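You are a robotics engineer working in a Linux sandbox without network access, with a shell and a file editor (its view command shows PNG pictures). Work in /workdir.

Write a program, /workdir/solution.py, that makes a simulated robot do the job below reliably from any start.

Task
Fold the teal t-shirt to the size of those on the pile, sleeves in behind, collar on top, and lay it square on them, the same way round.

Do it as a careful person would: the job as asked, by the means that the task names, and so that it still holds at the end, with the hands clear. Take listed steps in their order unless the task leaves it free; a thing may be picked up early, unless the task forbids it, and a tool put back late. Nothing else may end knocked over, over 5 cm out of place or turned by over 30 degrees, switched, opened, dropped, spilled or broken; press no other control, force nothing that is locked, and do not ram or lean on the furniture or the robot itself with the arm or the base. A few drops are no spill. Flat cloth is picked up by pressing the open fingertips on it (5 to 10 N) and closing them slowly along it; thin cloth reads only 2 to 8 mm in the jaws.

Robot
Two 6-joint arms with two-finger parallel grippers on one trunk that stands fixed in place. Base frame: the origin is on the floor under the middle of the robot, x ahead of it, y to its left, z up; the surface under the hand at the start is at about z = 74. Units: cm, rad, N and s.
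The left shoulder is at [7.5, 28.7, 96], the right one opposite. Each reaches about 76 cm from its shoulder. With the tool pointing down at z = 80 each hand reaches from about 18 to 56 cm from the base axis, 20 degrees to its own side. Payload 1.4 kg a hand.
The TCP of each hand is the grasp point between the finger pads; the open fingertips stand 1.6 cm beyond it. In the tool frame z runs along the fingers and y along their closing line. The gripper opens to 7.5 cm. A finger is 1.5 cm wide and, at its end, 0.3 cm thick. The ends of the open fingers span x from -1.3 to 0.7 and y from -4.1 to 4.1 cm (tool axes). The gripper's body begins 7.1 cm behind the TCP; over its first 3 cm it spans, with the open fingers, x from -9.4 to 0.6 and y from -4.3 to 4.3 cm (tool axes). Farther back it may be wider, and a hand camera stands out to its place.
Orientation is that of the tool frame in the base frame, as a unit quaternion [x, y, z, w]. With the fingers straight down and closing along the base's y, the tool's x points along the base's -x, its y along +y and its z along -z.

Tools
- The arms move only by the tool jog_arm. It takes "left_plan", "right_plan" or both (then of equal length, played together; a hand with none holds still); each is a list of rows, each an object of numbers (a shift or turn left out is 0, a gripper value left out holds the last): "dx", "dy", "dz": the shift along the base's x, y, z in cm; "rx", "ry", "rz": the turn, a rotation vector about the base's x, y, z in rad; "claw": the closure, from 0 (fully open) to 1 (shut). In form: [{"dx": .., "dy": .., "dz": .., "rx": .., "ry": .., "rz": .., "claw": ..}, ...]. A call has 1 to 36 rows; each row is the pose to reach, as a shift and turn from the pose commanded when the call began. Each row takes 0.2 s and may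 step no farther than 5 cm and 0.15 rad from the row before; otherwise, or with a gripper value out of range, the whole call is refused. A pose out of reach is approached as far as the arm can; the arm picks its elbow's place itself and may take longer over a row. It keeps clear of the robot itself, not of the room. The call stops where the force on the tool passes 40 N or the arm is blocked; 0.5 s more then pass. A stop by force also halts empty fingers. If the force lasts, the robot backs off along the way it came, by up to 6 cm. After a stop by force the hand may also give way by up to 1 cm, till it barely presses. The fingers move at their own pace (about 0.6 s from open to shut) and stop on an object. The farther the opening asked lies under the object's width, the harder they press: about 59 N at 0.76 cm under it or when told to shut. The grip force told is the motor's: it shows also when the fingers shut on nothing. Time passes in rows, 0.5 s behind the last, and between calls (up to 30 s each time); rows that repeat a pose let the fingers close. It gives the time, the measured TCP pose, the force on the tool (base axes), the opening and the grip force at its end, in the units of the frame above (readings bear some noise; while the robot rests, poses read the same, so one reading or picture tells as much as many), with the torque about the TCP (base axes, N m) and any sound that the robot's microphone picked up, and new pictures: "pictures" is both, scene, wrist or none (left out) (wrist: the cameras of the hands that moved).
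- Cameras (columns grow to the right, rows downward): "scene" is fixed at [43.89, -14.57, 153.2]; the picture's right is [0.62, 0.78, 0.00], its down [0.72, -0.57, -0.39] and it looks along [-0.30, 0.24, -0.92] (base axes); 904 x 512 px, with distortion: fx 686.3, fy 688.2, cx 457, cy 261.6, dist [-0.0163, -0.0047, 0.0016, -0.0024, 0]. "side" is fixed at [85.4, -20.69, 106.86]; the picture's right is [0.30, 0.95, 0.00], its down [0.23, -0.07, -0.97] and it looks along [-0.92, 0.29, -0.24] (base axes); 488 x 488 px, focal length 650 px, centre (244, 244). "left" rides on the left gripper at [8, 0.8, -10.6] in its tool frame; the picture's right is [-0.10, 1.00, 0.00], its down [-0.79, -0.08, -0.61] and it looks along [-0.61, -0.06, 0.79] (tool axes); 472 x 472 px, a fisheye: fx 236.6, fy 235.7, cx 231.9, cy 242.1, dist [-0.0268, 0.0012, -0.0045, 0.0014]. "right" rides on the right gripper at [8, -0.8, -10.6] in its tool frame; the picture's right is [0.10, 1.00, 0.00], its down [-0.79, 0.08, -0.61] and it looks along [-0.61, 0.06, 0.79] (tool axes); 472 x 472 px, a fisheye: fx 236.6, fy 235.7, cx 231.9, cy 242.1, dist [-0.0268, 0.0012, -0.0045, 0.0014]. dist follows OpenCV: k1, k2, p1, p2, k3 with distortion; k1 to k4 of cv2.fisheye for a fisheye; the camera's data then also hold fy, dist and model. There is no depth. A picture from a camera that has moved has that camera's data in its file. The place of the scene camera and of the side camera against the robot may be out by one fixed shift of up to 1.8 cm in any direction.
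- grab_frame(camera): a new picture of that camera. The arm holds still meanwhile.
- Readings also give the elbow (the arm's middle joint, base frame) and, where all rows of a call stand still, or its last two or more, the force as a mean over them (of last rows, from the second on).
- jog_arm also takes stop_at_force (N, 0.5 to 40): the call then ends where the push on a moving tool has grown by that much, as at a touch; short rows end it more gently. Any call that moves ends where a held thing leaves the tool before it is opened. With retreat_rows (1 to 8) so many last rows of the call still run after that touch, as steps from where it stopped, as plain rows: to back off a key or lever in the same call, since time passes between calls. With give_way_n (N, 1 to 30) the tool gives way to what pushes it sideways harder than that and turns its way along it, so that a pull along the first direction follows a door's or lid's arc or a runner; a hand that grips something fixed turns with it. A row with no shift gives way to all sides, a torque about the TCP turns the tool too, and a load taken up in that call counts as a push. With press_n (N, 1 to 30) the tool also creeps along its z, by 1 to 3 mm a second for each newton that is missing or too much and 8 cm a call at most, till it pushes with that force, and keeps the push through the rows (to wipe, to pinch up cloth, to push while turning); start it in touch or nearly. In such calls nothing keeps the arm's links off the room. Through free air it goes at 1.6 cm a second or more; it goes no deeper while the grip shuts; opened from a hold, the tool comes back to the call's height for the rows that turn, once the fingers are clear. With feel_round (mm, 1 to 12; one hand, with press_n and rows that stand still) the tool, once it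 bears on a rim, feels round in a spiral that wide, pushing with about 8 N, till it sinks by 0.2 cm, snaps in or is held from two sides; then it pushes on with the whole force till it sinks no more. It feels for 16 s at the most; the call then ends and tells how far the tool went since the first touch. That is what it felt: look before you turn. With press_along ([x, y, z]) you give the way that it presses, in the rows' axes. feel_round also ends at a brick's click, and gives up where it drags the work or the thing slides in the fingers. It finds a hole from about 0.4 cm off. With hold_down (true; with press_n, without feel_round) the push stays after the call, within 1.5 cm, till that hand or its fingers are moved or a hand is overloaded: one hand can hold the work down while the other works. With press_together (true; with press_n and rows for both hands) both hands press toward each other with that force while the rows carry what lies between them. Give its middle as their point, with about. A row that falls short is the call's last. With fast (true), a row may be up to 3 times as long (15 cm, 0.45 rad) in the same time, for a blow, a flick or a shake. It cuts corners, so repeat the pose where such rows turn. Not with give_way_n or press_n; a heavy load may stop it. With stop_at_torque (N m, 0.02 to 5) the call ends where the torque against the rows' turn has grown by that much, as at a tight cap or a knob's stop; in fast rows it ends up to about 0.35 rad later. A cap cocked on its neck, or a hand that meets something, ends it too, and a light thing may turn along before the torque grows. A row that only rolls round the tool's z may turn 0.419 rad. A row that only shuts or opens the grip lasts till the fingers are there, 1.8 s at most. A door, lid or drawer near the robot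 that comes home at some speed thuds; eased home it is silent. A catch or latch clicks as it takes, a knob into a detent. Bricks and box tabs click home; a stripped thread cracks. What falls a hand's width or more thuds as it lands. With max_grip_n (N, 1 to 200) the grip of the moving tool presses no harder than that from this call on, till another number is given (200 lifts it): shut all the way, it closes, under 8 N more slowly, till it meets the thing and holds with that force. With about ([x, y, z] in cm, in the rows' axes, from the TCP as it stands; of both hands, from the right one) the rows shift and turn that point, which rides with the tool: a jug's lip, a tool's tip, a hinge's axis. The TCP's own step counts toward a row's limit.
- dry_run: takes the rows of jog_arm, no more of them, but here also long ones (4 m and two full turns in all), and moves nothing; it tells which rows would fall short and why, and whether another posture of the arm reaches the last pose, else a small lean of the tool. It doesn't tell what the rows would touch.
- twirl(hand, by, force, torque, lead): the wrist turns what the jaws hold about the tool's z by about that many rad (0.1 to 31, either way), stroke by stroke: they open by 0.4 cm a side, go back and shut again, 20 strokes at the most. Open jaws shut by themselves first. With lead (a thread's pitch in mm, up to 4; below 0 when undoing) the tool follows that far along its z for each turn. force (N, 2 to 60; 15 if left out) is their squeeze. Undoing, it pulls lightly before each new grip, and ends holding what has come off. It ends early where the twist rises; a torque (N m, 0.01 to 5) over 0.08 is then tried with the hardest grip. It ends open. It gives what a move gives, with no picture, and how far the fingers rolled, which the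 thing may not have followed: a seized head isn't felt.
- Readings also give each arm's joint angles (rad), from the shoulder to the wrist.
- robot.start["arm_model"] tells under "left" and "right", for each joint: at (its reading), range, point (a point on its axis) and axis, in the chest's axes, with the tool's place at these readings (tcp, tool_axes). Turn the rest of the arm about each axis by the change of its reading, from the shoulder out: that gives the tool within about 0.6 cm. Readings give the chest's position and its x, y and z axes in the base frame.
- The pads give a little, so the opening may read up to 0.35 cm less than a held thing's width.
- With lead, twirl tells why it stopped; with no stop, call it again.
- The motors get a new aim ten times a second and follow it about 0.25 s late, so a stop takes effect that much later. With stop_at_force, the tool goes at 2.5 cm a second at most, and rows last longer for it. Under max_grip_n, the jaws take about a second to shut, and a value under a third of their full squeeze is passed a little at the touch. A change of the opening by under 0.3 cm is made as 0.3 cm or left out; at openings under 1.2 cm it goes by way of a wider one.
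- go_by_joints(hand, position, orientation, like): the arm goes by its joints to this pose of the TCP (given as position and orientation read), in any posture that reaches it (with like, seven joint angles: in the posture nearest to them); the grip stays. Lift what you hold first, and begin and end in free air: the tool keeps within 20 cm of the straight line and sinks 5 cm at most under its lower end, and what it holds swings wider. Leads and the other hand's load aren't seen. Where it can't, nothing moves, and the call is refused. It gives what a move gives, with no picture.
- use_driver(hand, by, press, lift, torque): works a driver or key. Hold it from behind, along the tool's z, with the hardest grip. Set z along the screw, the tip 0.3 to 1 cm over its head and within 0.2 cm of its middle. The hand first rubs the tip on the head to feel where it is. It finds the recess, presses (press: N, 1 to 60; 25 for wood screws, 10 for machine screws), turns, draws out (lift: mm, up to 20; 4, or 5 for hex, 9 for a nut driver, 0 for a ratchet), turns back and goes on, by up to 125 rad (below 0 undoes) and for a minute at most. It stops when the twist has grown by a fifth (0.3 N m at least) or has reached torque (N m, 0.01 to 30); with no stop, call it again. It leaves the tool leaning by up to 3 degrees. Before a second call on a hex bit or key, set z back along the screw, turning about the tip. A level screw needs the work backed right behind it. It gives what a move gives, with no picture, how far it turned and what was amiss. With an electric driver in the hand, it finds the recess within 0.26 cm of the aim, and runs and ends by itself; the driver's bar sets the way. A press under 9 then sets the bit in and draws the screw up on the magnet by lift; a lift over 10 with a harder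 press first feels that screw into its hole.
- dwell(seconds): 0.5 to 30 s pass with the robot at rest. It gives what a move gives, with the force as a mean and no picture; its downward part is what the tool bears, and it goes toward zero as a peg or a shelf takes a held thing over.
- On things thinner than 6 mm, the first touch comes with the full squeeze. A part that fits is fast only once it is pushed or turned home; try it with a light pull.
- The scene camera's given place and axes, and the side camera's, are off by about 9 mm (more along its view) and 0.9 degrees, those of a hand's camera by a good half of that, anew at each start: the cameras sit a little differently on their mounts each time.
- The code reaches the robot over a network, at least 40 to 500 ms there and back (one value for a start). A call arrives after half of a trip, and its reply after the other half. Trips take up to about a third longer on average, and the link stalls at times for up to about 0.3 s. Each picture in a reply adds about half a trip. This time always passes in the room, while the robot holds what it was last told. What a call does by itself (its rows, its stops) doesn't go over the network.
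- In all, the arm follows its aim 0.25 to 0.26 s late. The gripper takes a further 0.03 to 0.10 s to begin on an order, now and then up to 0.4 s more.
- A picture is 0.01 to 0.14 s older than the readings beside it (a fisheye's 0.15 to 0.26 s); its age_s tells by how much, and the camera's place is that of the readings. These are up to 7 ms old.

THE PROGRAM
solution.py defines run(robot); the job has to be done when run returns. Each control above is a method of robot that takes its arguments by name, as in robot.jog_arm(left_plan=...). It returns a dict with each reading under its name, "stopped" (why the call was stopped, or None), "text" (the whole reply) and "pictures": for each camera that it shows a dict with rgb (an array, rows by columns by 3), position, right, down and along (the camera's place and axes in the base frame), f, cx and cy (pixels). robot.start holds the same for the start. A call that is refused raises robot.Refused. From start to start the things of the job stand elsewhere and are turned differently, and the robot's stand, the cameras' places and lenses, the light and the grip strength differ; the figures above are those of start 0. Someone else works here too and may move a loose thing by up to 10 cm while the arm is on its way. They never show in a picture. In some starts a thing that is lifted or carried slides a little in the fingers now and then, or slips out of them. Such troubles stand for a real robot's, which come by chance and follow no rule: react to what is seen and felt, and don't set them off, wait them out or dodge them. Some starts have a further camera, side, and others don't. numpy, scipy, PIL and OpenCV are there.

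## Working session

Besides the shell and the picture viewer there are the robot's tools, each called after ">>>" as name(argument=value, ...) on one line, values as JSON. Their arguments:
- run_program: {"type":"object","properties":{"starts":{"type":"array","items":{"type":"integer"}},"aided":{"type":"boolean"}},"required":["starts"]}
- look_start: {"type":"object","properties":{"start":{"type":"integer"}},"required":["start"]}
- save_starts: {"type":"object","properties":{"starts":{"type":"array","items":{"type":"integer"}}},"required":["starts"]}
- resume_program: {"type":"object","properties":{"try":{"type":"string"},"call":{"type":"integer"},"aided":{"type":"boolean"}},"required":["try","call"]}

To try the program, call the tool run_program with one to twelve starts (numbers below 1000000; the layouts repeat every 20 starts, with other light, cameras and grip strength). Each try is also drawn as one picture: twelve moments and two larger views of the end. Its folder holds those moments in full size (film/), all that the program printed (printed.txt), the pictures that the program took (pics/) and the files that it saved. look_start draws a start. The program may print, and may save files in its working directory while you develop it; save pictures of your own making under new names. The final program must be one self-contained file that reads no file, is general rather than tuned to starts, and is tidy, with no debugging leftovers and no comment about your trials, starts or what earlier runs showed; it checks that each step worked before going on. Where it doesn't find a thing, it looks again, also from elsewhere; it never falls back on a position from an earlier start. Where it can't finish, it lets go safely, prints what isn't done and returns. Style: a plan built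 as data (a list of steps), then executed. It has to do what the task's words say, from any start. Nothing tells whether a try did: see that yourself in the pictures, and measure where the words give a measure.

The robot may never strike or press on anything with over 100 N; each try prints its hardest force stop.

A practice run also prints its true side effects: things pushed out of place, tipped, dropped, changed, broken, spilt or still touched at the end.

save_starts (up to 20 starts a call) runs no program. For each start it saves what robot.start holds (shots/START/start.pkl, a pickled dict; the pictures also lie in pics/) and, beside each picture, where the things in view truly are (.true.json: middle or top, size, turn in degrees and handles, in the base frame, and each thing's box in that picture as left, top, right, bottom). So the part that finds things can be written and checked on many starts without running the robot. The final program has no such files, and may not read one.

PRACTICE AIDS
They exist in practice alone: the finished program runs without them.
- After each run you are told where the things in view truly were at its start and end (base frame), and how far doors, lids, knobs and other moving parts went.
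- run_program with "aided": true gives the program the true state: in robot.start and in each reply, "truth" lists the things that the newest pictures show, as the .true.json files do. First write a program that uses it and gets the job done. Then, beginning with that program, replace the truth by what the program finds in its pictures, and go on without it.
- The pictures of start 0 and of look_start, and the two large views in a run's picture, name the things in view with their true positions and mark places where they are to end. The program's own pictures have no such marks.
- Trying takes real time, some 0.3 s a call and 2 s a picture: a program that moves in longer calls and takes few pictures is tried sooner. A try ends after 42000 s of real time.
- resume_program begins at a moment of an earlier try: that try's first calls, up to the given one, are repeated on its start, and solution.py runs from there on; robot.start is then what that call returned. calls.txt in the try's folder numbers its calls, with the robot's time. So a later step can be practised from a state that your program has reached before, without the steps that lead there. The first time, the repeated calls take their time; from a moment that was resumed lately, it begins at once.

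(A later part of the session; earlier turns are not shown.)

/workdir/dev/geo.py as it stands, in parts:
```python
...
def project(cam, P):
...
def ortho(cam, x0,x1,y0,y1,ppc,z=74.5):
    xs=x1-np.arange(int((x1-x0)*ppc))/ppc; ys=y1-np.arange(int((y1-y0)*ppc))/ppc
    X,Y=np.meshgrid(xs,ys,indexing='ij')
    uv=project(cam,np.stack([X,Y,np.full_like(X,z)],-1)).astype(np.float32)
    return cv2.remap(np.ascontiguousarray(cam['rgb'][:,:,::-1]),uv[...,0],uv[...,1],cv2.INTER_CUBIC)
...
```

```bash
cd /workdir && cat dev/lib.py dev/e3.py dev/kin.py dev/geo.py
```

```text
import numpy as np, cv2, pickle, time, os, json
from scipy.spatial.transform import Rotation as Rot
DOWN=np.diag([-1.,1,-1])
HANDS=('left','right')
def ori(yaw=0,lean=0,head=0):
    h=np.radians(head)
    return Rot.from_rotvec(np.radians(lean)*np.array([np.sin(h),-np.cos(h),0])).as_matrix()@Rot.from_euler('z',yaw,degrees=True).as_matrix()@DOWN
class Bot:
    def __init__(s,robot,verbose=False):
        s.r=robot; s.last=robot.start; s.verbose=verbose
        s.cmd={h:s.pose(h) for h in HANDS}; s.claw={h:1-s.last[h+'_grip_width']/7.51 for h in HANDS}
        s.log=[]; s.t0=time.time()
    def pose(s,h):
        return np.array(s.last[h+'_position'],float),Rot.from_quat(s.last[h+'_orientation']).as_matrix()
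    def note(s,tag,rep):
        d={k:v for k,v in rep.items() if k!='pictures'}; d['tag']=tag; d['cmd']=dict(s.cmd)
        d['pictures']=rep.get('pictures',{}); s.log.append(d)
        o=f"[{tag}] t={rep.get('time_s')} real={time.time()-s.t0:.0f} stop={rep.get('stopped')}"
        for h in HANDS:
            if h+'_position' in rep:
                o+=f"\n    {h[0]} p={rep[h+'_position']} err={np.round(np.array(rep[h+'_position'])-s.cmd[h][0],2).tolist()} F={rep[h+'_wrist_force']} w={rep[h+'_grip_width']} g={rep[h+'_grasp_force']}"
        print(o)
        if s.verbose: print(rep['text'])
    def save(s):
        pickle.dump(s.log,open('log.pkl','wb'))
    def rows(s,paths,tag='rows',**kw):
        n=len(next(iter(paths.values())))
        for a in range(0,n,36):
            plans={}
            for h,path in paths.items():
                p0,R0=s.cmd[h]; plan=[]
                for p,R,c in path[a:a+36]:
                    d=p-p0; r=Rot.from_matrix(R@R0.T).as_rotvec()
                    row=dict(zip(('dx','dy','dz','rx','ry','rz'),map(float,(*d,*r))))
                    if c is not None: row['claw']=float(np.clip(c,0,1)); s.claw[h]=c
                    plan.append(row)
                plans[h+'_plan']=plan; s.cmd[h]=(np.array(p),R)
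            k=dict(kw)
            if a+36<n: k.pop('pictures',None)
            s.last=s.r.jog_arm(**plans,**k); s.note(tag,s.last)
            if s.last['stopped']:
                for h in paths: s.cmd[h]=s.pose(h)
                break
        return s.last
    def move(s,tag='move',step=4.0,hold=0,**kw):
        goals={h:kw.pop(h) for h in HANDS if h in kw}
        goals={h:(g if isinstance(g,list) else [g]) for h,g in goals.items()}
        cur={h:(*s.cmd[h],s.claw[h]) for h in goals}; paths={h:[] for h in goals}
        for i in range(len(next(iter(goals.values())))):
            seg={}; n=1
            for h in goals:
                g=tuple(goals[h][i])+(None,None)
                p=cur[h][0] if g[0] is None else np.array(g[0],float); R=cur[h][1] if g[1] is None else g[1]; c=g[2]
                r=Rot.from_matrix(R@cur[h][1].T).as_rotvec(); seg[h]=(p,R,c,r)
                n=max(n,int(np.ceil(np.linalg.norm(p-cur[h][0])/step-1e-6)),int(np.ceil(np.linalg.norm(r)/0.14)))
            for h,(p,R,c,r) in seg.items():
                p0,R0,c0=cur[h]
                for k in range(1,n+1):
                    paths[h].append((p0+(p-p0)*k/n,Rot.from_rotvec(r*k/n).as_matrix()@R0,None if c is None else c0+(c-c0)*k/n))
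                cur[h]=(p,R,c0 if c is None else c)
        for h in paths: paths[h]+= [paths[h][-1]]*hold
        return s.rows(paths,tag,**kw)
    def snap(s,*cams):
        for c in cams:
            rep=s.r.grab_frame(camera=c)
            d={k:v for k,v in rep.items()}; d['tag']='snap'; s.log.append(d)
            if s.verbose: print(rep['text'])
        return rep
def thing(rep,name='teal t-shirt'):
    for t in rep.get('truth',[]):
        if t['name']==name: return t
def frame16(rep):
    t=thing(rep); a=np.array([33.4,-14.4]); b=np.array([38.2,20.4]); A=np.array(t['neck'][:2]); B=np.array(t['own_corners'][0][:2])
    ang=np.arctan2(*(B-A)[::-1])-np.arctan2(*(b-a)[::-1]); c,s=np.cos(ang),np.sin(ang)
    return (lambda x,y: A+np.array([[c,-s],[s,c]])@(np.array([x,y])-a)), np.degrees(ang)
def P(xy,z): return np.array([xy[0],xy[1],z],float)
def tell(b,tag=''):
    t=thing(b.last)
    if t: print('   TRUTH',tag,t['own_corners'],t['neck'],t['lies_open'],t['top_z'])
def o2(yaw,pitch=0,roll=0):
    return Rot.from_euler('ZYX',[yaw,-pitch,roll],degrees=True).as_matrix()@DOWN
def number():
    return int(os.getcwd().split('start')[-1].split('_')[0])
def claw(w): return 1-w/7.5
def pinch_path(g,R,w,z=74.3):
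    c0=claw(w)
    return [(P(g,77),R,c0),(P(g,z+0.3),),(P(g,z+0.24),)]+[(P(g,z+0.24-0.06*(i+1)),None,c0+(1-c0)*min(1,(i+1)/4)) for i in range(7)]
def shirt_frame(rep,corner=1):
    t=thing(rep); N=np.array(t['neck'][:2]); C=np.array(t['own_corners'][corner][:2]); d=C-N
    a=np.arctan2(d[1],d[0])+(1 if corner else -1)*np.arcsin(16.5/np.linalg.norm(d))
    u=np.array([np.cos(a),np.sin(a)]); v=np.array([u[1],-u[0]])
    return (lambda s,t: N+s*u+t*v), np.degrees(a)-90
def look(b,x=36,y=0):
    b.move('look',left=((32,36,97),o2(-30),0),right=((x+3,y-2,102),o2(0,8),0),step=5,hold=1,pictures='both'); tell(b)
def run(robot):
    b=Bot(robot); k=(number()//20)%12
    A,H=[(0,0),(1,1),(2,2),(3,0),(4,1),(5,3),(6,0),(7,2),(1,3),(2,0),(8,1),(9,2)][k]
    print('VARIANT',A,H)
    try:
        T,ang=frame16(robot.start)
        gl=T(37.6,18.0); gr=T(24.8,-16.5); RL=o2(-98+ang); RR=o2(90+ang); wr=5; zr=74.3; D=39.5
        if A==3: gr=T(29.3,-8.3); RR=o2(45+ang); wr=6; zr=76.3; D=29.5
        if A==4: gr=T(24.6,-14.3); D=37
        if A==5: gr=T(25.0,-17.8); RR=o2(20+ang); D=40
        if A==8: gr=T(24.0,-16.5); wr=3.5
        if A==9: gr=T(25.8,-11.5); RR=o2(65+ang); wr=6; zr=76.3; D=33
        b.move('over',left=(P(gl,82),RL,claw(4.5)),right=(P(gr,82),RR,claw(wr)),step=5,hold=1,pictures='wrist')
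        b.move('pinch',left=pinch_path(gl,RL,4.5),right=pinch_path(gr,RR,wr,zr),step=3,pictures='wrist')
        xf=27; yl=22; yr=yl-D; x0=xf+27; yw=90 if A!=5 else 30
        zz=3 if A in (3,9) else 0
        b.move('lift',left=[(P(gl,84),None,1),((x0-8,yl,100),ori(-90,25,0),1),((x0,yl,115),ori(-90,50,0),1)],right=[(P(gr,84),None,1),((x0-8,yr,99),ori(yw,25,0),1),((x0,yr,114+zz),ori(yw,50,0),1)],hold=1,step=5,pictures='wrist'); tell(b)
        L=[((x0-2,yl,107),ori(-90,40,0)),((xf+8,yl,92),ori(-90,10,0)),((xf-1,yl,82),ori(-90))]
        R=[((x0-2,yr,104+zz),ori(yw,40,0)),((xf+8,yr,88+zz),ori(yw,10,0)),((xf+1,yr,77.5),ori(yw))]
        Lf=[((xf+2,yl,81),),((xf+4.5,yl,77.5),)]; Rf=[(None,),(None,)]
        if A in (1,4,5,8):
            R[1]=((xf+14,yr,95),ori(yw,15,0)); R[2]=((xf+10,yr,91),ori(yw,10,0))
            Lf=[((xf+2,yl-2,81),),((xf+4.5,yl-2,77.5),),((xf+4.5,yl,77.5),)]; Rf=[(None,),(None,),((xf+1,yr,77.5),ori(yw))]
        if A==2:
            Lf+=[((xf+4.5,yl-2,77.5),),(None,),((xf+4.5,yl,77.5),)]; Rf+=[((xf+13,yr+2,94),),(None,),((xf+1,yr,77.5),)]
        if A in (3,9):
            R[2]=((xf-1,yr,82),ori(yw)); Rf=[((xf+2,yr,81),),((xf+5,yr,77.5),)]
        if A==6:
            L[2]=((xf-4,yl,79),ori(-90)); R[2]=((xf-2,yr,77.5),ori(yw)); Lf=[(None,)]; Rf=[(None,)]
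        b.move('lay',left=L+Lf,right=R+Rf,step=3.5,pictures='wrist'); tell(b)
        pl,pr=b.cmd['left'][0],b.cmd['right'][0]; sg=1 if A in (3,9) else -1; sl=-1 if A==6 else 1
        b.move('release',left=[(pl+[sl*0.7,0,0],None,claw(2)),(pl+[sl*1.4,0,0],None,claw(3.5)),(pl+[sl*3.5,0,0.5],),(pl+[sl*3.5,0,10],)],right=[(pr+[sg*0.7,0,0],None,claw(2)),(pr+[sg*1.4,0,0],None,claw(3.5)),(pr+[sg*3.5,0,0.5],),(pr+[sg*2,0,10],)],step=2)
        look(b)
        if A==7:
            S,a=shirt_frame(b.last); g=np.array(thing(b.last)['own_corners'][3][:2])+[-0.5,0]; R7=o2(90+a)
            b.move('over7',right=(P(g,82),R7,claw(4)),step=5,pictures='wrist')
            b.move('pinch7',right=pinch_path(g,R7,4,75.0),step=3,pictures='wrist')
            e=S(8,5)
            b.move('pull7',right=[(P(g,84),),(P(e,77.5),),(P(e,77.4),None,claw(2)),(P(e,77.3),None,claw(4)),(P(e,77.2),),(P(e,88),)],step=3)
            look(b)
        S,a=shirt_frame(b.last); tip=np.array(thing(b.last)['own_corners'][2][:2]); u=S(1,0)-S(0,0); v=S(0,1)-S(0,0)
        ts,tt=(tip-S(0,0))@u,(tip-S(0,0))@v; print('tip s,t',ts,tt)
        gl=S(39,16.0); gr=S(ts+1,tt-0.3); RL=o2(-90+a,15); RR=o2(72+a,25)
        b.move('over2',left=(P(gl,82),RL,claw(4.5)),right=(P(gr,82),RR,claw(5)),step=5,hold=1,pictures='wrist')
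        b.move('pinch2',left=pinch_path(gl,RL,4.5),right=pinch_path(gr,RR,5),step=3,pictures='wrist')
        if A==6:
            b.move('hang',left=[(P(gl,84),None,1),((44,21,100),ori(-90,25,0)),((30,21,116),ori(-90,45,0))],right=[(P(gr,84),None,1),((44,-9,104),ori(72,30,0)),((30,-9,122),ori(72,58,0))],hold=1,step=5,pictures='wrist'); tell(b)
            b.move('lay2',left=[((40,21,104),ori(-90,30,0)),((56,21,82),ori(-90,15,0)),((53,21,81),o2(-90,15)),((50.5,21,77.5),)],right=[((40,-9,111),ori(72,40,0)),((57,-9,89),ori(72,25,0)),((49,-9,86),o2(72,15)),((42.5,-9,77.5),)],step=3.5,pictures='wrist'); tell(b)
        else:
            L=[];R=[]; tf=9.4
            for th in (30,60,90,120,150,180):
                c,s=np.cos(np.radians(th)),np.sin(np.radians(th))
                rl=14.0-tf-0.5; rr=tt-2.3-tf-0.5
                L.append((P(S(39,tf+rl*c+0.5),76.8+rl*s+0.7*th/180),None,1)); R.append((P(S(ts+1,tf+rr*c+0.5),76.8+rr*s*0.85+th/180),o2(72+a+18*th/180,25-25*th/180),1))
            b.move('fold2',left=L,right=R,step=3.5,pictures='wrist'); tell(b)
        pl,pr=b.cmd['left'][0],b.cmd['right'][0]
        b.move('release',left=[(pl+[-0.7,0,0],None,claw(2)),(pl+[-1.4,0,0],None,claw(3.5)),(pl+[-3.5,0,0.5],),(pl+[-3.5,0,10],)],right=[(pr+[-0.7,0,0],None,claw(2)),(pr+[-1.4,0,0],None,claw(3.5)),(pr+[-3.5,0,0.5],),(pr+[-2,0,10],)],step=2)
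        look(b)
        if A==6: return
        def arc(s0,s1,t,Rs,n=8,hh=0.8):
            m=(s0+s1)/2; r=(s0-s1)/2
            return [(P(S(m+r*np.cos(np.pi*i/n),t),76.8+2.0*i/n+hh*abs(r)*np.sin(np.pi*i/n)),Rs(i/n),1) for i in range(1,n+1)]
        def rel(h,sg):
            p=b.cmd[h][0]; d=np.r_[u,0]*sg
            return [(p+0.7*d,None,claw(2)),(p+1.4*d,None,claw(3.5)),(p+3.5*d+[0,0,0.5],),(p+3.5*d+[0,0,10],)]
        if H==0:
            g=S(40.3,0); R0=o2(a-10)
            b.move('over3',left=(P(g,82),R0,claw(6)),right=((32,-38,97),o2(0)),step=5,pictures='wrist')
            b.move('pinch3',left=pinch_path(g,R0,6),step=3,pictures='wrist')
            b.move('fold3',left=arc(37.5,7,0,lambda f:o2(a-10,20*f)),step=4,pictures='both'); b.move('release',left=rel('left',-1),step=2)
        if H==1:
            g=S(1.5,0); R0=o2(a+5)
            b.move('over3',right=(P(g,82),R0,claw(6)),step=5,pictures='wrist')
            b.move('pinch3',right=pinch_path(g,R0,6),step=3,pictures='wrist')
            b.move('fold3',right=arc(4,39,0,lambda f:ori(a+5,35*f,50)),step=4,pictures='both'); b.move('release',right=rel('right',1),step=2)
        if H==2:
            gl=S(40.3,-6.3); gr=S(39,7); RL=o2(a-20); RR=o2(a+50,38)
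            b.move('over3',left=(P(gl,82),RL,claw(5)),right=(P(gr,82),RR,claw(6)),step=5,pictures='wrist')
            b.move('pinch3',left=pinch_path(gl,RL,5),right=pinch_path(gr,RR,6),step=3,pictures='wrist')
            b.move('fold3',left=arc(38,6.5,-6.3,lambda f:ori(a-20,15*f,-60)),right=arc(38,6.5,7,lambda f:o2(a+50,38-10*f)),step=4,pictures='both'); b.move('release',left=rel('left',-1),right=rel('right',-1),step=2)
        if H==3:
            gl=S(1.5,-6.8); gr=S(1.5,7); RL=o2(a-35,18); RR=o2(a+15,5)
            b.move('over3',left=(P(gl,82),RL,claw(5.5)),right=(P(gr,82),RR,claw(5.5)),step=5,pictures='wrist')
            b.move('pinch3',left=pinch_path(gl,RL,5.5),right=pinch_path(gr,RR,5.5),step=3,pictures='wrist')
            b.move('fold3',left=arc(4,39,-6.8,lambda f:ori(a-35,18-3*f,-35-40*f)),right=arc(4,39,7,lambda f:ori(a+15,5+35*f,45)),step=4,pictures='both'); b.move('release',left=rel('left',1),right=rel('right',1),step=2)
        look(b); b.snap('side')
    finally:
        b.save()
import numpy as np, pickle
from scipy.spatial.transform import Rotation as Rot
from scipy.optimize import least_squares
class Kin:
    def __init__(s, m, chest=(0,0,96)):
        s.idx=[0,1,3,4,5,6]
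        s.at=np.array(m['at'])[s.idx]; s.rng=np.array(m['range'])[s.idx]
        s.pt=np.array(m['point'])[s.idx]+chest; s.ax=np.array(m['axis'])[s.idx]; s.ax/=np.linalg.norm(s.ax,axis=1)[:,None]
        s.tcp=np.array(m['tcp'])+chest; s.R=Rot.from_matrix(np.array(m['tool_axes']).T).as_matrix()
    def fk(s,q,full=False):
        R=np.eye(3); t=np.zeros(3); P=[];A=[]
        for i in range(6):
            P.append(R@s.pt[i]+t); A.append(R@s.ax[i])
            Ri=Rot.from_rotvec(s.ax[i]*(q[i]-s.at[i])).as_matrix()
            t=t+R@(s.pt[i]-Ri@s.pt[i]); R=R@Ri
        if full: return R@s.tcp+t,R@s.R,np.array(P),np.array(A)
        return R@s.tcp+t,R@s.R
    def ik(s,p,R,q0=None,n=40):
        q=(s.at if q0 is None else q0).copy()
        for _ in range(n):
            pp,RR,P,A=s.fk(q,True)
            e=np.r_[p-pp,20*Rot.from_matrix(R@RR.T).as_rotvec()]
            if np.abs(e).max()<0.01: break
            J=np.vstack([np.cross(A,pp-P).T,20*A.T])
            dq=np.linalg.solve(J.T@J+1.0*np.eye(6),J.T@e); dq*=min(1,0.4/np.abs(dq).max())
            q=np.clip(q+dq,s.rng[:,0],s.rng[:,1])
        return q,np.linalg.norm(e)
DOWN=np.diag([-1.,1,-1])
def ori(yaw=0,lean=0,head=0):
    # lean: fingers point toward heading 'head' by 'lean' deg
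    h=np.radians(head)
    return Rot.from_rotvec(np.radians(lean)*np.array([np.sin(h),-np.cos(h),0])).as_matrix()@Rot.from_euler('z',yaw,degrees=True).as_matrix()@DOWN
if __name__=='__main__':
    s=pickle.load(open('shots/0/start.pkl','rb'))
    K=Kin(s['arm_model']['right'])
    for z in (75.5,85,100,110,120,130):
        for lean in (-20,0,15,30,45,60,90):
            ok=[]
            for r in range(4,80,2):
                q,e=K.ik(np.array([6+r,-30,z]),ori(0,lean,0),np.array([0,0.4,1.5,1.1,1.57,0]))
                if e<0.1: ok.append(r)
            print(z,lean,(ok[0],ok[-1]) if ok else None, end=' | ')
        print()
import cv2, numpy as np, pickle, json
def project(cam, P):
    P=np.asarray(P,float); d=P-np.asarray(cam['position'])
    x=d@np.asarray(cam['right']); y=d@np.asarray(cam['down']); z=d@np.asarray(cam['along'])
    fy=cam.get('fy',cam['f']); k=cam.get('dist')
    if cam.get('model')=='fisheye':
        r=np.hypot(x,y)+1e-9; th=np.arctan2(r,z); t2=th*th
        td=th*(1+t2*(k[0]+t2*(k[1]+t2*(k[2]+t2*k[3]))))
        u,v=x/r*td,y/r*td
    else:
        u,v=x/z,y/z
        if k is not None:
            r2=u*u+v*v; s=1+r2*(k[0]+r2*(k[1]+r2*k[4]))
            u,v=u*s+2*k[2]*u*v+k[3]*(r2+2*u*u), v*s+k[2]*(r2+2*v*v)+2*k[3]*u*v
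    return np.stack([cam['cx']+cam['f']*u,cam['cy']+fy*v],-1)
def ortho(cam, x0,x1,y0,y1,ppc,z=74.5):
    xs=x1-np.arange(int((x1-x0)*ppc))/ppc; ys=y1-np.arange(int((y1-y0)*ppc))/ppc
    X,Y=np.meshgrid(xs,ys,indexing='ij')
    uv=project(cam,np.stack([X,Y,np.full_like(X,z)],-1)).astype(np.float32)
    return cv2.remap(np.ascontiguousarray(cam['rgb'][:,:,::-1]),uv[...,0],uv[...,1],cv2.INTER_CUBIC)
def grid(im,x0,x1,y0,y1,ppc,step=10):
    im=im.copy()
    for x in range(int(np.ceil(x0/step))*step,int(x1)+1,step):
        for y in range(int(np.ceil(y0/step))*step,int(y1)+1,step):
            cv2.drawMarker(im,(int((y1-y)*ppc),int((x1-x)*ppc)),(0,0,255),cv2.MARKER_CROSS,6)
        cv2.putText(im,str(x),(2,int((x1-x)*ppc)+4),0,0.4,(0,0,255),1)
    for y in range(int(np.ceil(y0/step))*step,int(y1)+1,step):
        cv2.putText(im,str(y),(int((y1-y)*ppc)-8,im.shape[0]-4),0,0.4,(0,0,255),1)
    return im
def truth(d,n='000'):
    import glob
    seen={}
    for f in glob.glob(f'{d}/pics/{n}_*.true.json'):
        for t in json.load(open(f))['things']: seen[t['name']]=t
    return seen
```

View /workdir/start0/pics/000_scene.png

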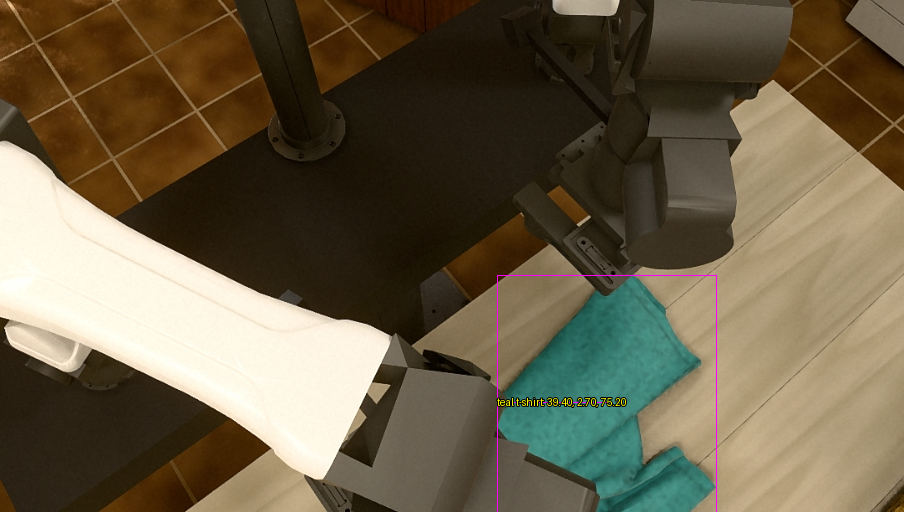

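```bash
cd /workdir && ls runs/005_start198 runs/005_start198/film runs/005_start198/pics && cat dev/tile.py dev/ov.py dev/looks.py dev/notes.py dev/fit1.py && cat shots/0/pics/000_scene.true.json
```

```text
runs/005_start198:
calls.txt
film
film.png
log.pkl
pics
printed.txt
solution.py

runs/005_start198/film:
00_0s.png
01_18s.png
02_28s.png
03_34s.png
04_46s.png
05_52s.png
06_52s.png
07_55s.png
08_63s.png
09_67s.png
10_73s.png
11_73s.png

runs/005_start198/pics:
000_left.json
000_left.png
000_right.json
000_right.png
000_scene.json
000_scene.png
000_side.json
000_side.png
001_left.json
001_left.png
001_right.json
001_right.png
002_left.json
002_left.png
002_right.json
002_right.png
004_left.json
004_left.png
004_right.json
004_right.png
005_left.json
005_left.png
005_right.json
005_right.png
008_left.json
008_left.png
008_right.json
008_right.png
008_scene.json
008_scene.png
009_left.json
009_left.png
009_right.json
009_right.png
010_left.json
010_left.png
010_right.json
010_right.png
012_left.json
012_left.png
012_right.json
012_right.png
015_left.json
015_left.png
015_right.json
015_right.png
015_scene.json
015_scene.png
016_left.json
016_left.png
016_right.json
016_right.png
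017_left.json
017_left.png
019_left.json
019_left.png
019_scene.json
019_scene.png
021_left.json
021_left.png
021_right.json
021_right.png
021_scene.json
021_scene.png
022_side.json
022_side.png
import sys, cv2, numpy as np
# tile.py out cols height files...
out,cols,H=sys.argv[1],int(sys.argv[2]),int(sys.argv[3]); ims=[]
for f in sys.argv[4:]:
    im=cv2.imread(f); im=cv2.resize(im,(int(im.shape[1]*H/im.shape[0]),H),interpolation=cv2.INTER_AREA if H<im.shape[0] else cv2.INTER_CUBIC)
    cv2.putText(im,f.split('/')[-1][:-4],(3,14),0,0.5,(0,255,255),1); ims.append(im)
rows=[np.hstack(ims[i:i+cols]) for i in range(0,len(ims),cols)]
W=max(r.shape[1] for r in rows)
cv2.imwrite(out,np.vstack([np.pad(r,((0,0),(0,W-r.shape[1]),(0,0))) for r in rows]),[1,88])
import sys; sys.path.insert(0,'dev')
from geo import *
# ov.py out "x0,x1,y0,y1,ppc,z" cols run:idx:cam ...
out=sys.argv[1]; a=list(map(float,sys.argv[2].split(','))); B=a[:5]; z=a[5]; cols=int(sys.argv[3]); ims=[]
for s in sys.argv[4:]:
    run,idx,cam=s.split(':')
    import glob
    d=glob.glob(f'runs/{run}*')[0]
    c=json.load(open(f'{d}/pics/{int(idx):03d}_{cam}.json')); c['rgb']=cv2.imread(f'{d}/pics/{int(idx):03d}_{cam}.png')[:,:,::-1]
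    im=ortho(c,*B,z=z); im=np.clip((im/255.)**0.8*255*1.1,0,255).astype(np.uint8); im=grid(im,*B,step=5)
    cv2.putText(im,s,(30,14),0,0.5,(255,0,0),1); ims.append(im)
while len(ims)%cols: ims.append(np.zeros_like(ims[0]))
cv2.imwrite(out,np.vstack([np.hstack(ims[i:i+cols]) for i in range(0,len(ims),cols)]),[1,88])
import sys; sys.path.insert(0,'dev')
from geo import *
import glob
# looks.py out run nth cols [B]
out,run,nth,cols=sys.argv[1],sys.argv[2],int(sys.argv[3]),int(sys.argv[4]); ims=[]
a=list(map(float,(sys.argv[5] if len(sys.argv)>5 else '20,64,-27,28,8.5,74.6').split(','))); B=a[:5]
for d in sorted(glob.glob(f'runs/{run}_*'),key=lambda d:int(d.split('start')[-1])):
    L=[r for r in pickle.load(open(d+'/log.pkl','rb')) if r['tag']=='look']
    if nth>=len(L): continue
    im=ortho(L[nth]['pictures']['right'],*B,z=a[5]); im=np.clip((im/255.)**0.8*255*1.1,0,255).astype(np.uint8); im=grid(im,*B,step=10)
    cv2.putText(im,d.split('start')[-1],(30,18),0,0.6,(255,0,0),2); ims.append(im)
while len(ims)%cols: ims.append(np.zeros_like(ims[0]))
cv2.imwrite(out,np.vstack([np.hstack(ims[i:i+cols]) for i in range(0,len(ims),cols)]),[1,88])
import sys,pickle,glob,re
for d in sys.argv[1:]:
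    L=pickle.load(open(glob.glob(f'runs/{d}')[0]+'/log.pkl','rb')); print(d)
    for r in L:
        n=[l for l in r['text'].split('\n') if not re.match(r'(time_s|left_|right_|chest|left joints|right joints|taken)',l)]
        if n: print('  ',r['tag'],r.get('time_s'),' | '.join(n)[:330])
import sys; sys.path.insert(0,'dev')
from kin import *
import glob,re
s=pickle.load(open('shots/18/start.pkl','rb'))
K={h:Kin(s['arm_model'][h]) for h in ('left','right')}
np.set_printoptions(precision=3,suppress=True,linewidth=200)
for d in ['runs/004_start18','runs/004_start16','runs/005_start18','runs/005_start98']:
    L=pickle.load(open(d+'/log.pkl','rb')); print(d); prev={h:None for h in K}
    for r in L:
        if 'cmd' not in r: continue
        if 'reach' in r['text'] or r['stopped']: break
        for h in K:
            qm=np.array(r[h+'_joint angles'])[[0,1,3,4,5,6]]
            pm=np.array(r[h+'_position']); Rm=Rot.from_quat(r[h+'_orientation']).as_matrix()
            q1,_=K[h].ik(pm,Rm,qm); qc,e=K[h].ik(*r['cmd'][h],qm)
            p,R,Pj,A=K[h].fk(q1,True); J=np.cross(A,p-Pj)
            print(f"{r['tag']:8s}",h[0],'fkerr',np.round(K[h].fk(qm)[0]-pm,2),'dq',(q1-qc),'dir',np.sign(qc-prev[h]).astype(int) if prev[h] is not None else '', 'tau',np.round(J@np.array(r[h+'_wrist_force'])/100,1) if 'pinch' in r['tag'] else '')
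            prev[h]=qc
{"time_s": 0.0, "things": [{"name": "teal t-shirt", "centre": [39.4, 2.7, 75.2], "corners": [[37.1, -19.5, 75.6], [50.2, -11.3, 74.2], [42.7, 20.9, 74.2], [27.5, 21.5, 74.6]], "top_z": 77.5, "own_corners": [[42.2, 21.0, 75.1], [38.6, 17.2, 74.2], [52.2, 10.7, 74.9], [43.3, -6.2, 74.6]], "lies_open": 0.47, "neck": [45.2, -14.0, 74.2], "box": [497, 275, 716, 529]}, {"name": "folded yellow t-shirt", "centre": [45.3, -38.8, 77.1], "size": [18.9, 22.9, 2.1], "yaw": -102.0, "tilt": 0, "foot_top_z": [76.1, 78.2]}, {"name": "folded white t-shirt", "centre": [45.1, -38.8, 75.0], "size": [18.9, 22.9, 2.1], "yaw": -104.0, "tilt": 0, "foot_top_z": [73.8, 76.2]}]}
```

View /workdir/runs/005_start118/film.png

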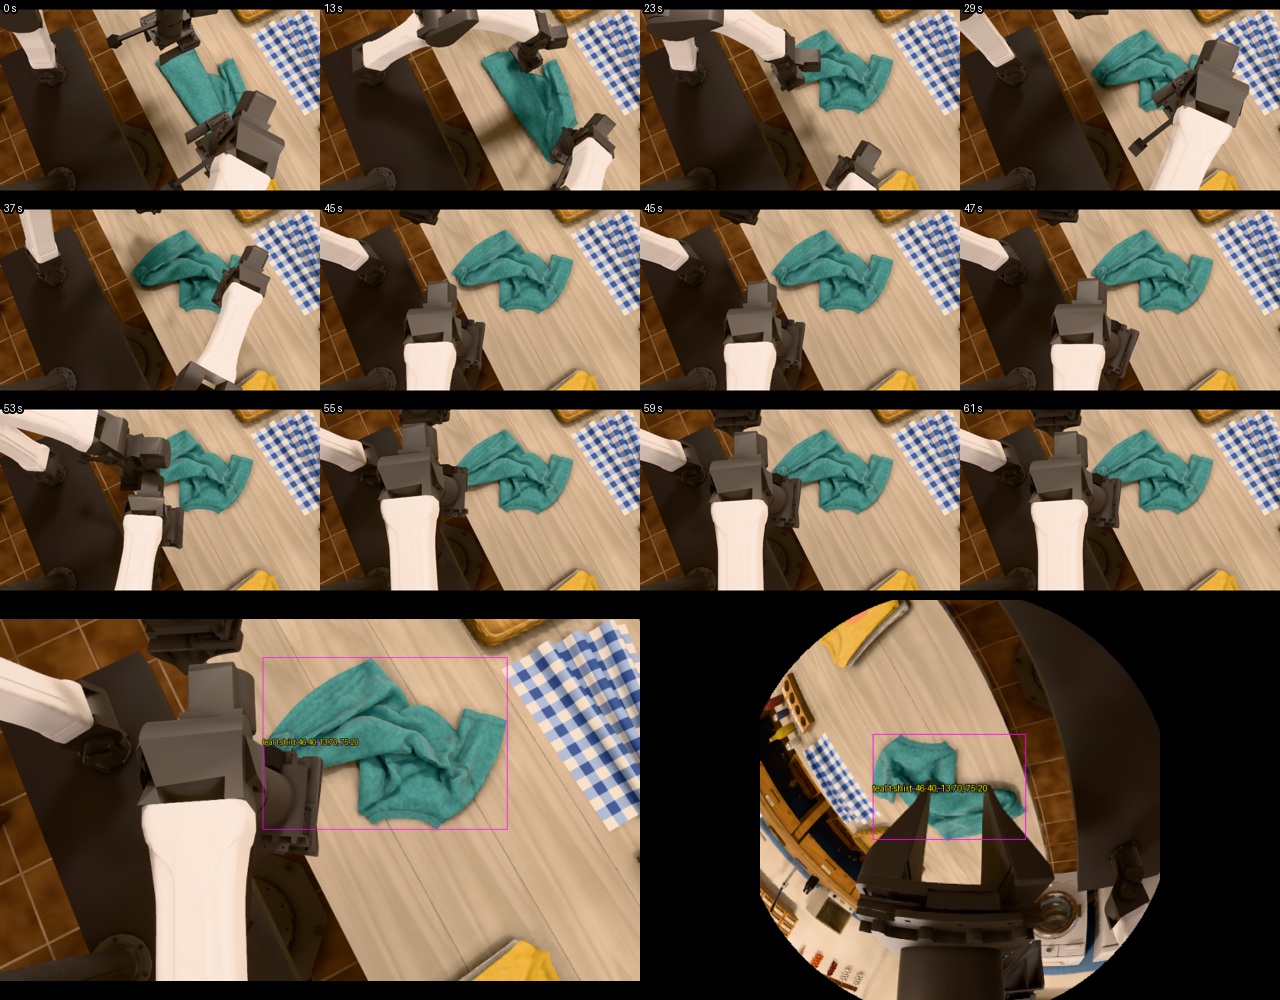

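View /workdir/runs/005_start18/film.png

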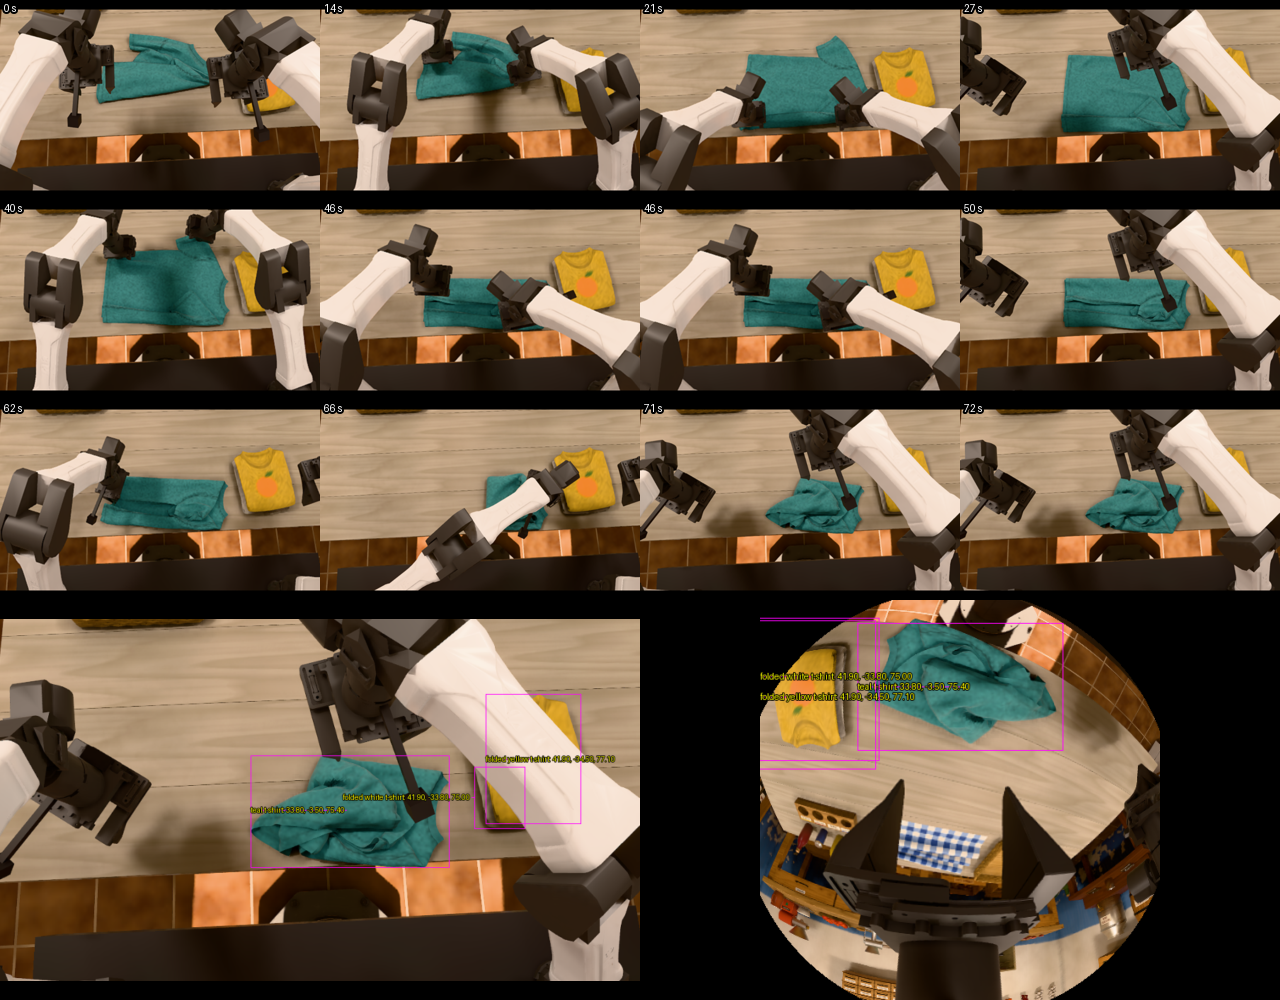

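```bash
cd /workdir && python - <<'E'
import sys; sys.path.insert(0,'dev')
from geo import *
np.set_printoptions(precision=2,suppress=True,linewidth=200)
L=pickle.load(open('runs/005_start18/log.pkl','rb'))
for r in L:
    print(r['tag'],r.get('time_s'),list(r['pictures']),[t['name'][:9] for t in r.get('truth',[])])
r=[r for r in L if r['tag']=='look'][0]
print(r['truth'])
print({k:v for k,v in r['pictures']['right'].items() if k!='rgb'})
print(r['text'])
E
python - <<'E'
import pickle,numpy as np
s=pickle.load(open('/workdir/shots/0/start.pkl','rb'))
print(s.keys()); print(s['arm_model'])
E
cat runs/005_start18/calls.txt | cut -c1-200 | head -40
```

```text
over 4.0 ['right', 'left'] ['teal t-sh', 'folded ye', 'folded wh', 'bread bas', 'checked n', 'wooden cr']
pinch 13.8 ['right', 'left'] ['teal t-sh', 'folded wh', 'folded ye', 'bread bas', 'wooden cr', 'checked n']
lift 17.0 ['right', 'left'] ['teal t-sh', 'folded ye', 'folded wh']
lay 21.5 ['right', 'left'] ['teal t-sh', 'folded wh', 'folded ye']
release 24.3 [] ['teal t-sh', 'folded ye', 'folded wh']
look 27.3 ['scene', 'right', 'left'] ['teal t-sh', 'folded ye', 'folded wh']
over2 30.5 ['right', 'left'] ['teal t-sh', 'folded ye', 'folded wh', 'wooden cr', 'checked n', 'bread bas', 'white sal', 'yellow oi', 'blue saff']
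pinch2 39.9 ['right', 'left'] ['teal t-sh', 'folded ye', 'folded wh', 'wooden cr', 'checked n', 'white sal', 'bread bas', 'yellow oi', 'blue saff', 'red vineg']
fold2 43.5 ['right', 'left'] ['teal t-sh', 'folded wh', 'folded ye', 'bread bas']
release 46.3 [] ['teal t-sh', 'folded wh', 'folded ye']
look 49.5 ['scene', 'right', 'left'] ['teal t-sh', 'folded ye', 'folded wh']
over3 52.3 ['right', 'left'] ['teal t-sh', 'folded ye', 'folded wh']
pinch3 61.7 ['left'] ['teal t-sh', 'folded ye', 'folded wh']
fold3 66.0 ['scene', 'left'] ['teal t-sh', 'folded wh', 'folded ye']
release 68.1 [] ['teal t-sh', 'folded wh', 'folded ye']
look 71.4 ['scene', 'right', 'left'] ['teal t-sh', 'folded ye', 'folded wh']
snap None ['side'] ['teal t-sh', 'folded ye', 'folded wh']
[{'name': 'teal t-shirt', 'centre': [38.0, -1.2, 74.5], 'corners': [[57.0, -15.0, 74.4], [53.5, 19.5, 75.2], [26.3, 21.5, 74.2], [24.6, -18.5, 76.0]], 'top_z': 77.0, 'own_corners': [[31.4, 22.2, 75.4], [53.1, 19.5, 74.2], [58.4, -13.1, 74.3], [36.4, -9.6, 74.6]], 'lies_open': 0.8, 'neck': [33.9, -20.6, 74.2]}, {'name': 'folded yellow t-shirt', 'centre': [41.9, -34.5, 77.1], 'size': [18.9, 22.9, 2.1], 'yaw': -84.0, 'tilt': 0, 'foot_top_z': [76.1, 78.2]}, {'name': 'folded white t-shirt', 'centre': [41.9, -33.8, 75.0], 'size': [18.9, 22.9, 2.1], 'yaw': -86.0, 'tilt': 0, 'foot_top_z': [73.8, 76.2]}]
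{'position': array([ 28.56,  -6.31, 109.93]), 'right': array([-0.31,  0.95,  0.  ]), 'down': array([0.65, 0.21, 0.73]), 'along': array([ 0.7 ,  0.23, -0.68]), 'f': 236.6, 'cx': 231.9, 'cy': 242.1, 'fy': 235.7, 'dist': array([-0.03,  0.  , -0.  ,  0.  ]), 'model': 'fisheye', 'age_s': 0.174}
time_s: 27.3
left_position: [32.53, 34.96, 95.23]
left_orientation: [0.315, 0.949, 0.001, -0.007]
left_wrist_force: [0.2, -0.2, -1.8]
left_ft_torque: [0.06, -0.07, -0.06]
left_grip_width: 7.19
left_grasp_force: 0.1
left_joint angles: [-0.073, 0.131, 0.0, 1.798, 1.227, 1.578, -0.714]
left_elbow: [11.39, 30.4, 122.18]
right_position: [37.62, -3.31, 100.69]
right_orientation: [-0.106, 0.991, 0.018, 0.079]
right_wrist_force: [-3.5, -4.0, -2.9]
right_ft_torque: [0.07, -0.01, 0.07]
right_grip_width: 7.19
right_grasp_force: 0.0
right_joint angles: [0.675, 0.635, 0.0, 0.857, 1.496, 1.625, 0.459]
right_elbow: [19.8, -18.92, 117.22]
right hand out of reach, approached as far as the arm can: row 11 (row 11: joint 4 at its end (1 is at the shoulder); short by 0.9 cm and 0.052 rad)
left joints allow a turn about the tool's z of: [1.396, -2.967]
right joints allow a turn about the tool's z of: [1.571, -0.175]
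chest position: [0.0, -0.0, 96.0]
chest axes: [[1.0, 0.0, 0.0], [0.0, 1.0, 0.0], [0.0, 0.0, 1.0]]
dict_keys(['stopped', 'text', 'time_s', 'left_position', 'left_orientation', 'left_wrist_force', 'left_ft_torque', 'left_grip_width', 'left_grasp_force', 'left_joint angles', 'left_elbow', 'right_position', 'right_orientation', 'right_wrist_force', 'right_ft_torque', 'right_grip_width', 'right_grasp_force', 'right_joint angles', 'right_elbow', 'chest position', 'chest axes', 'pictures', 'arm_model'])
{'left': {'at': [0.69691, 0.13963, 0.0, 1.55107, 1.43518, 1.55142, 0.67893], 'range': [[-2.58309, 3.01942], [-1.53589, 2.05949], [0.0, 0.0], [0.03491, 3.05433], [-1.53589, 1.53589], [0.03491, 3.10669], [-2.05949, 2.05949]], 'point': [[6.0, 30.0, -4.09], [7.53, 28.71, 0.0], [7.53, 28.71, 0.0], [10.35, 26.36, 26.14], [29.55, 10.28, 29.17], [32.67, 7.68, 21.83], [29.64, 10.12, 18.24]], 'axis': [[0.0, 0.0, -1.0], [0.6418, 0.7668, 0.0], [0.0, 0.0, 0.0], [0.6418, 0.7668, 0.0], [0.6418, 0.7668, 0.0], [0.7667, -0.6418, 0.0158], [0.0003, 0.025, 0.9997]], 'slides': [False, False, False, False, False, False, False], 'tcp': [25.24, 9.88, 5.15], 'tool_axes': [[-0.9998, 0.0181, -0.0002], [0.0181, 0.9995, -0.025], [-0.0003, -0.025, -0.9997]]}, 'right': {'at': [0.53704, 0.25482, 0.0, 1.61111, 1.25768, 1.55439, 0.52377], 'range': [[-2.58309, 3.01942], [-1.53589, 2.05949], [0.0, 0.0], [0.03491, 3.05433], [-1.53589, 1.53589], [0.03491, 3.10669], [-2.05949, 2.05949]], 'point': [[6.0, -30.0, -4.09], [7.72, -28.97, 0.0], [7.72, -28.97, 0.0], [13.44, -25.57, 25.55], [35.08, -12.69, 24.16], [38.59, -10.6, 16.83], [35.22, -12.54, 13.23]], 'axis': [[0.0, 0.0, 1.0], [-0.5116, 0.8592, 0.0], [0.0, 0.0, 0.0], [-0.5116, 0.8592, 0.0], [-0.5116, 0.8592, 0.0], [-0.8591, -0.5115, -0.0179], [0.0071, 0.0232, -0.9997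]], 'slides': [False, False, False, False, False, False, False], 'tcp': [30.91, -12.29, 0.1], 'tool_axes': [[-0.9999, -0.0133, -0.0074], [-0.0134, 0.9996, 0.0231], [0.0071, 0.0232, -0.9997]]}}
1 4.0 s jog_arm
2 13.8 s jog_arm
3 17.0 s jog_arm
4 21.5 s jog_arm
5 24.3 s jog_arm
6 27.3 s jog_arm
7 30.5 s jog_arm
8 39.9 s jog_arm
9 43.5 s jog_arm
10 46.3 s jog_arm
11 49.5 s jog_arm
12 52.3 s jog_arm
13 61.7 s jog_arm
14 66.0 s jog_arm
15 68.1 s jog_arm
16 71.4 s jog_arm
17 72.0 s grab_frame
```

```bash
cd /workdir && python - <<'E'
import sys; sys.path.insert(0,'dev')
from geo import *
np.set_printoptions(precision=1,suppress=True,linewidth=200)
for k in (0,1,2,3):
    s=pickle.load(open(f'shots/{k}/start.pkl','rb'))
    for c in ('left','right','scene'):
        T=json.load(open(f'shots/{k}/pics/000_{c}.true.json'))
        for t in T['things']:
            if 'size' in t and ('yellow t' in t['name'] or 'napkin' in t['name']):
                a=np.radians(t['yaw']); R=np.array([[np.cos(a),-np.sin(a),0],[np.sin(a),np.cos(a),0],[0,0,1]])
                C=np.array([[i,j,l] for i in(-.5,.5) for j in (-.5,.5) for l in (-.5,.5)])*t['size']@R.T+t['centre']
                uv=project(s['pictures'][c],C); print(k,c,t['name'][:12],t['box'],np.r_[uv.min(0),uv.max(0)])
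E
python dev/tile.py view/a.jpg 4 400 shots/{0,1,2,3}/pics/000_right.png shots/{4,5,6,7}/pics/000_right.png shots/{0,1,2,3}/pics/000_left.png
```

```text
0 left folded yello [21, 212, 86, 287] [ 18.9 218.8  98.7 296.3]
0 right folded yello [31, 150, 121, 272] [ 25.3 158.7 123.6 285.1]Traceback (most recent call last):
  File "<stdin>", line 12, in <module>
KeyError: 'box'
```

View /workdir/view/a.jpg

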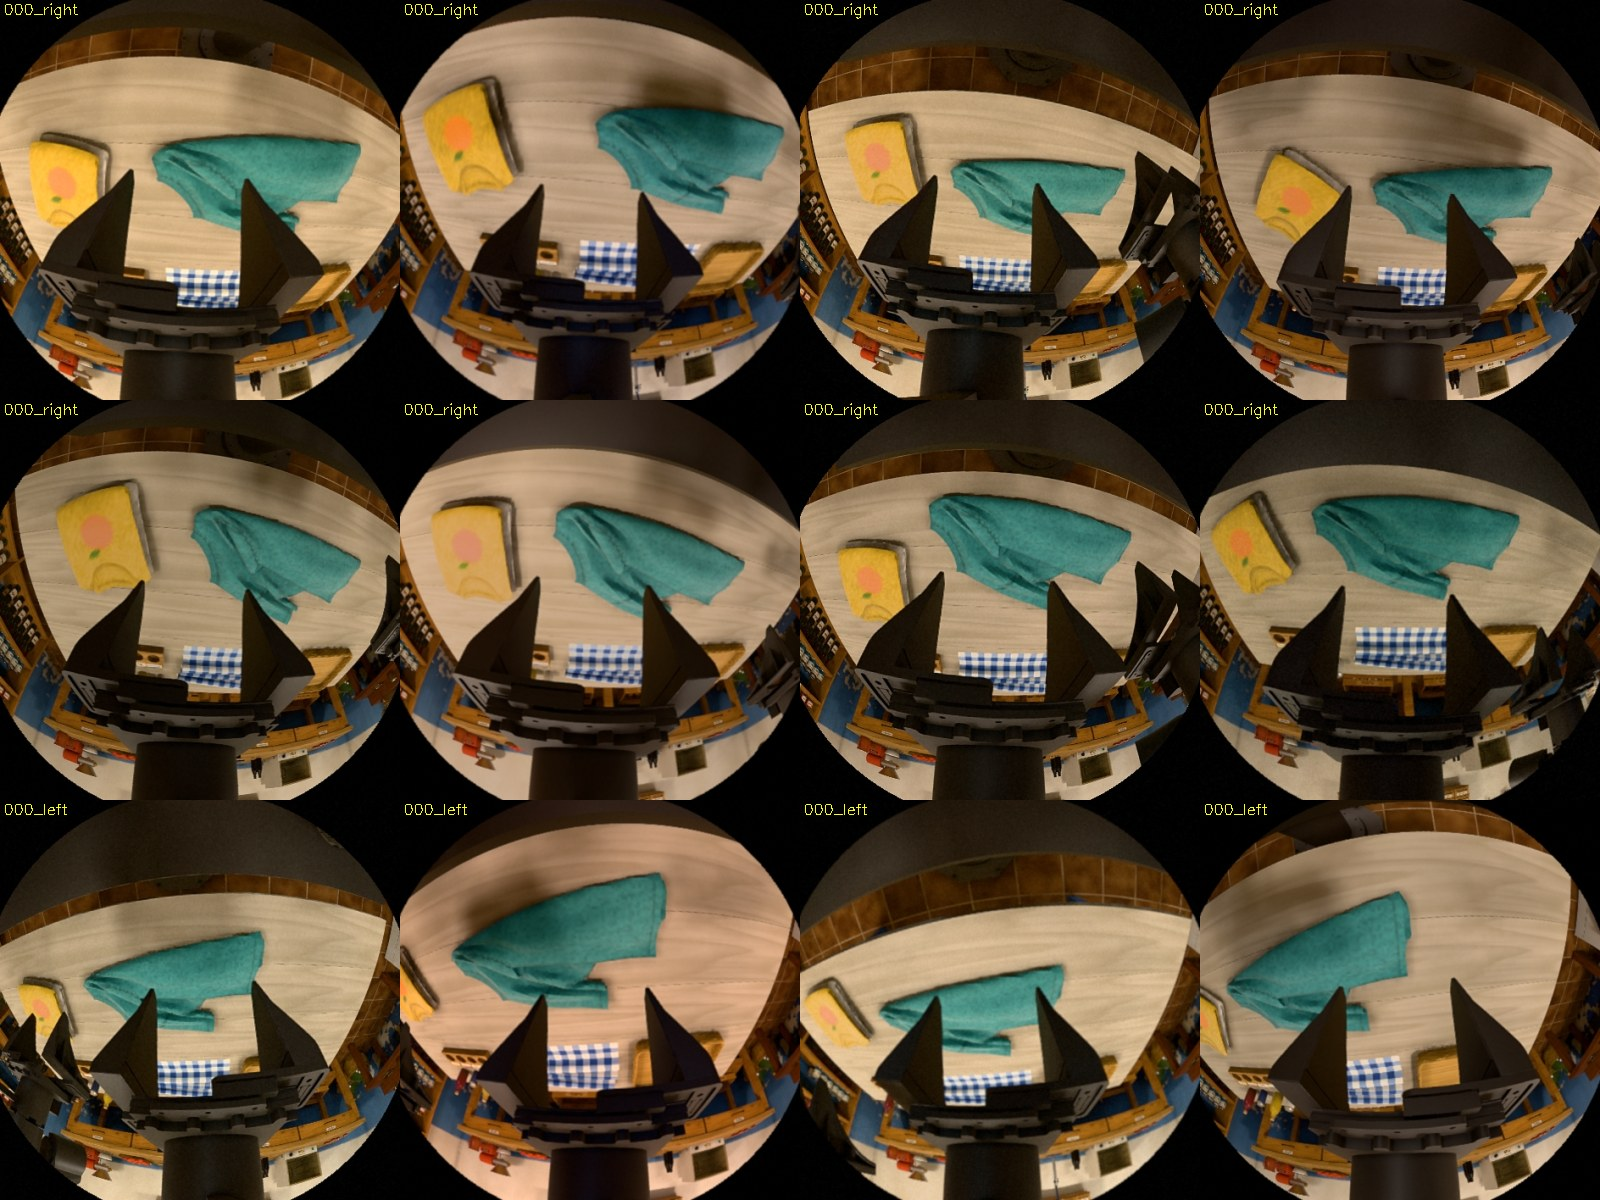

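```bash
cd /workdir && cat > dev/t1.py <<'E'
import sys; sys.path.insert(0,'dev')
from geo import *
L=pickle.load(open('runs/005_start18/log.pkl','rb'))
ims=[]
for i,c in ((5,'right'),(5,'left'),(5,'scene'),(0,'right'),(6,'right'),(6,'left')):
    cam=L[i]['pictures'][c]
    im=ortho(cam,5,95,-70,70,4,z=74)
    g=np.log(cv2.cvtColor(im,cv2.COLOR_BGR2GRAY).astype(np.float32)+5)
    d=cv2.GaussianBlur(g,(0,0),1)-cv2.GaussianBlur(g,(0,0),5)
    ims.append(np.clip(128+d*2500,0,255).astype(np.uint8))
cv2.imwrite('view/a.jpg',np.vstack([np.hstack(ims[i:i+2]) for i in (0,2,4)]))
E
python dev/t1.py
```

```text
(no output)
```

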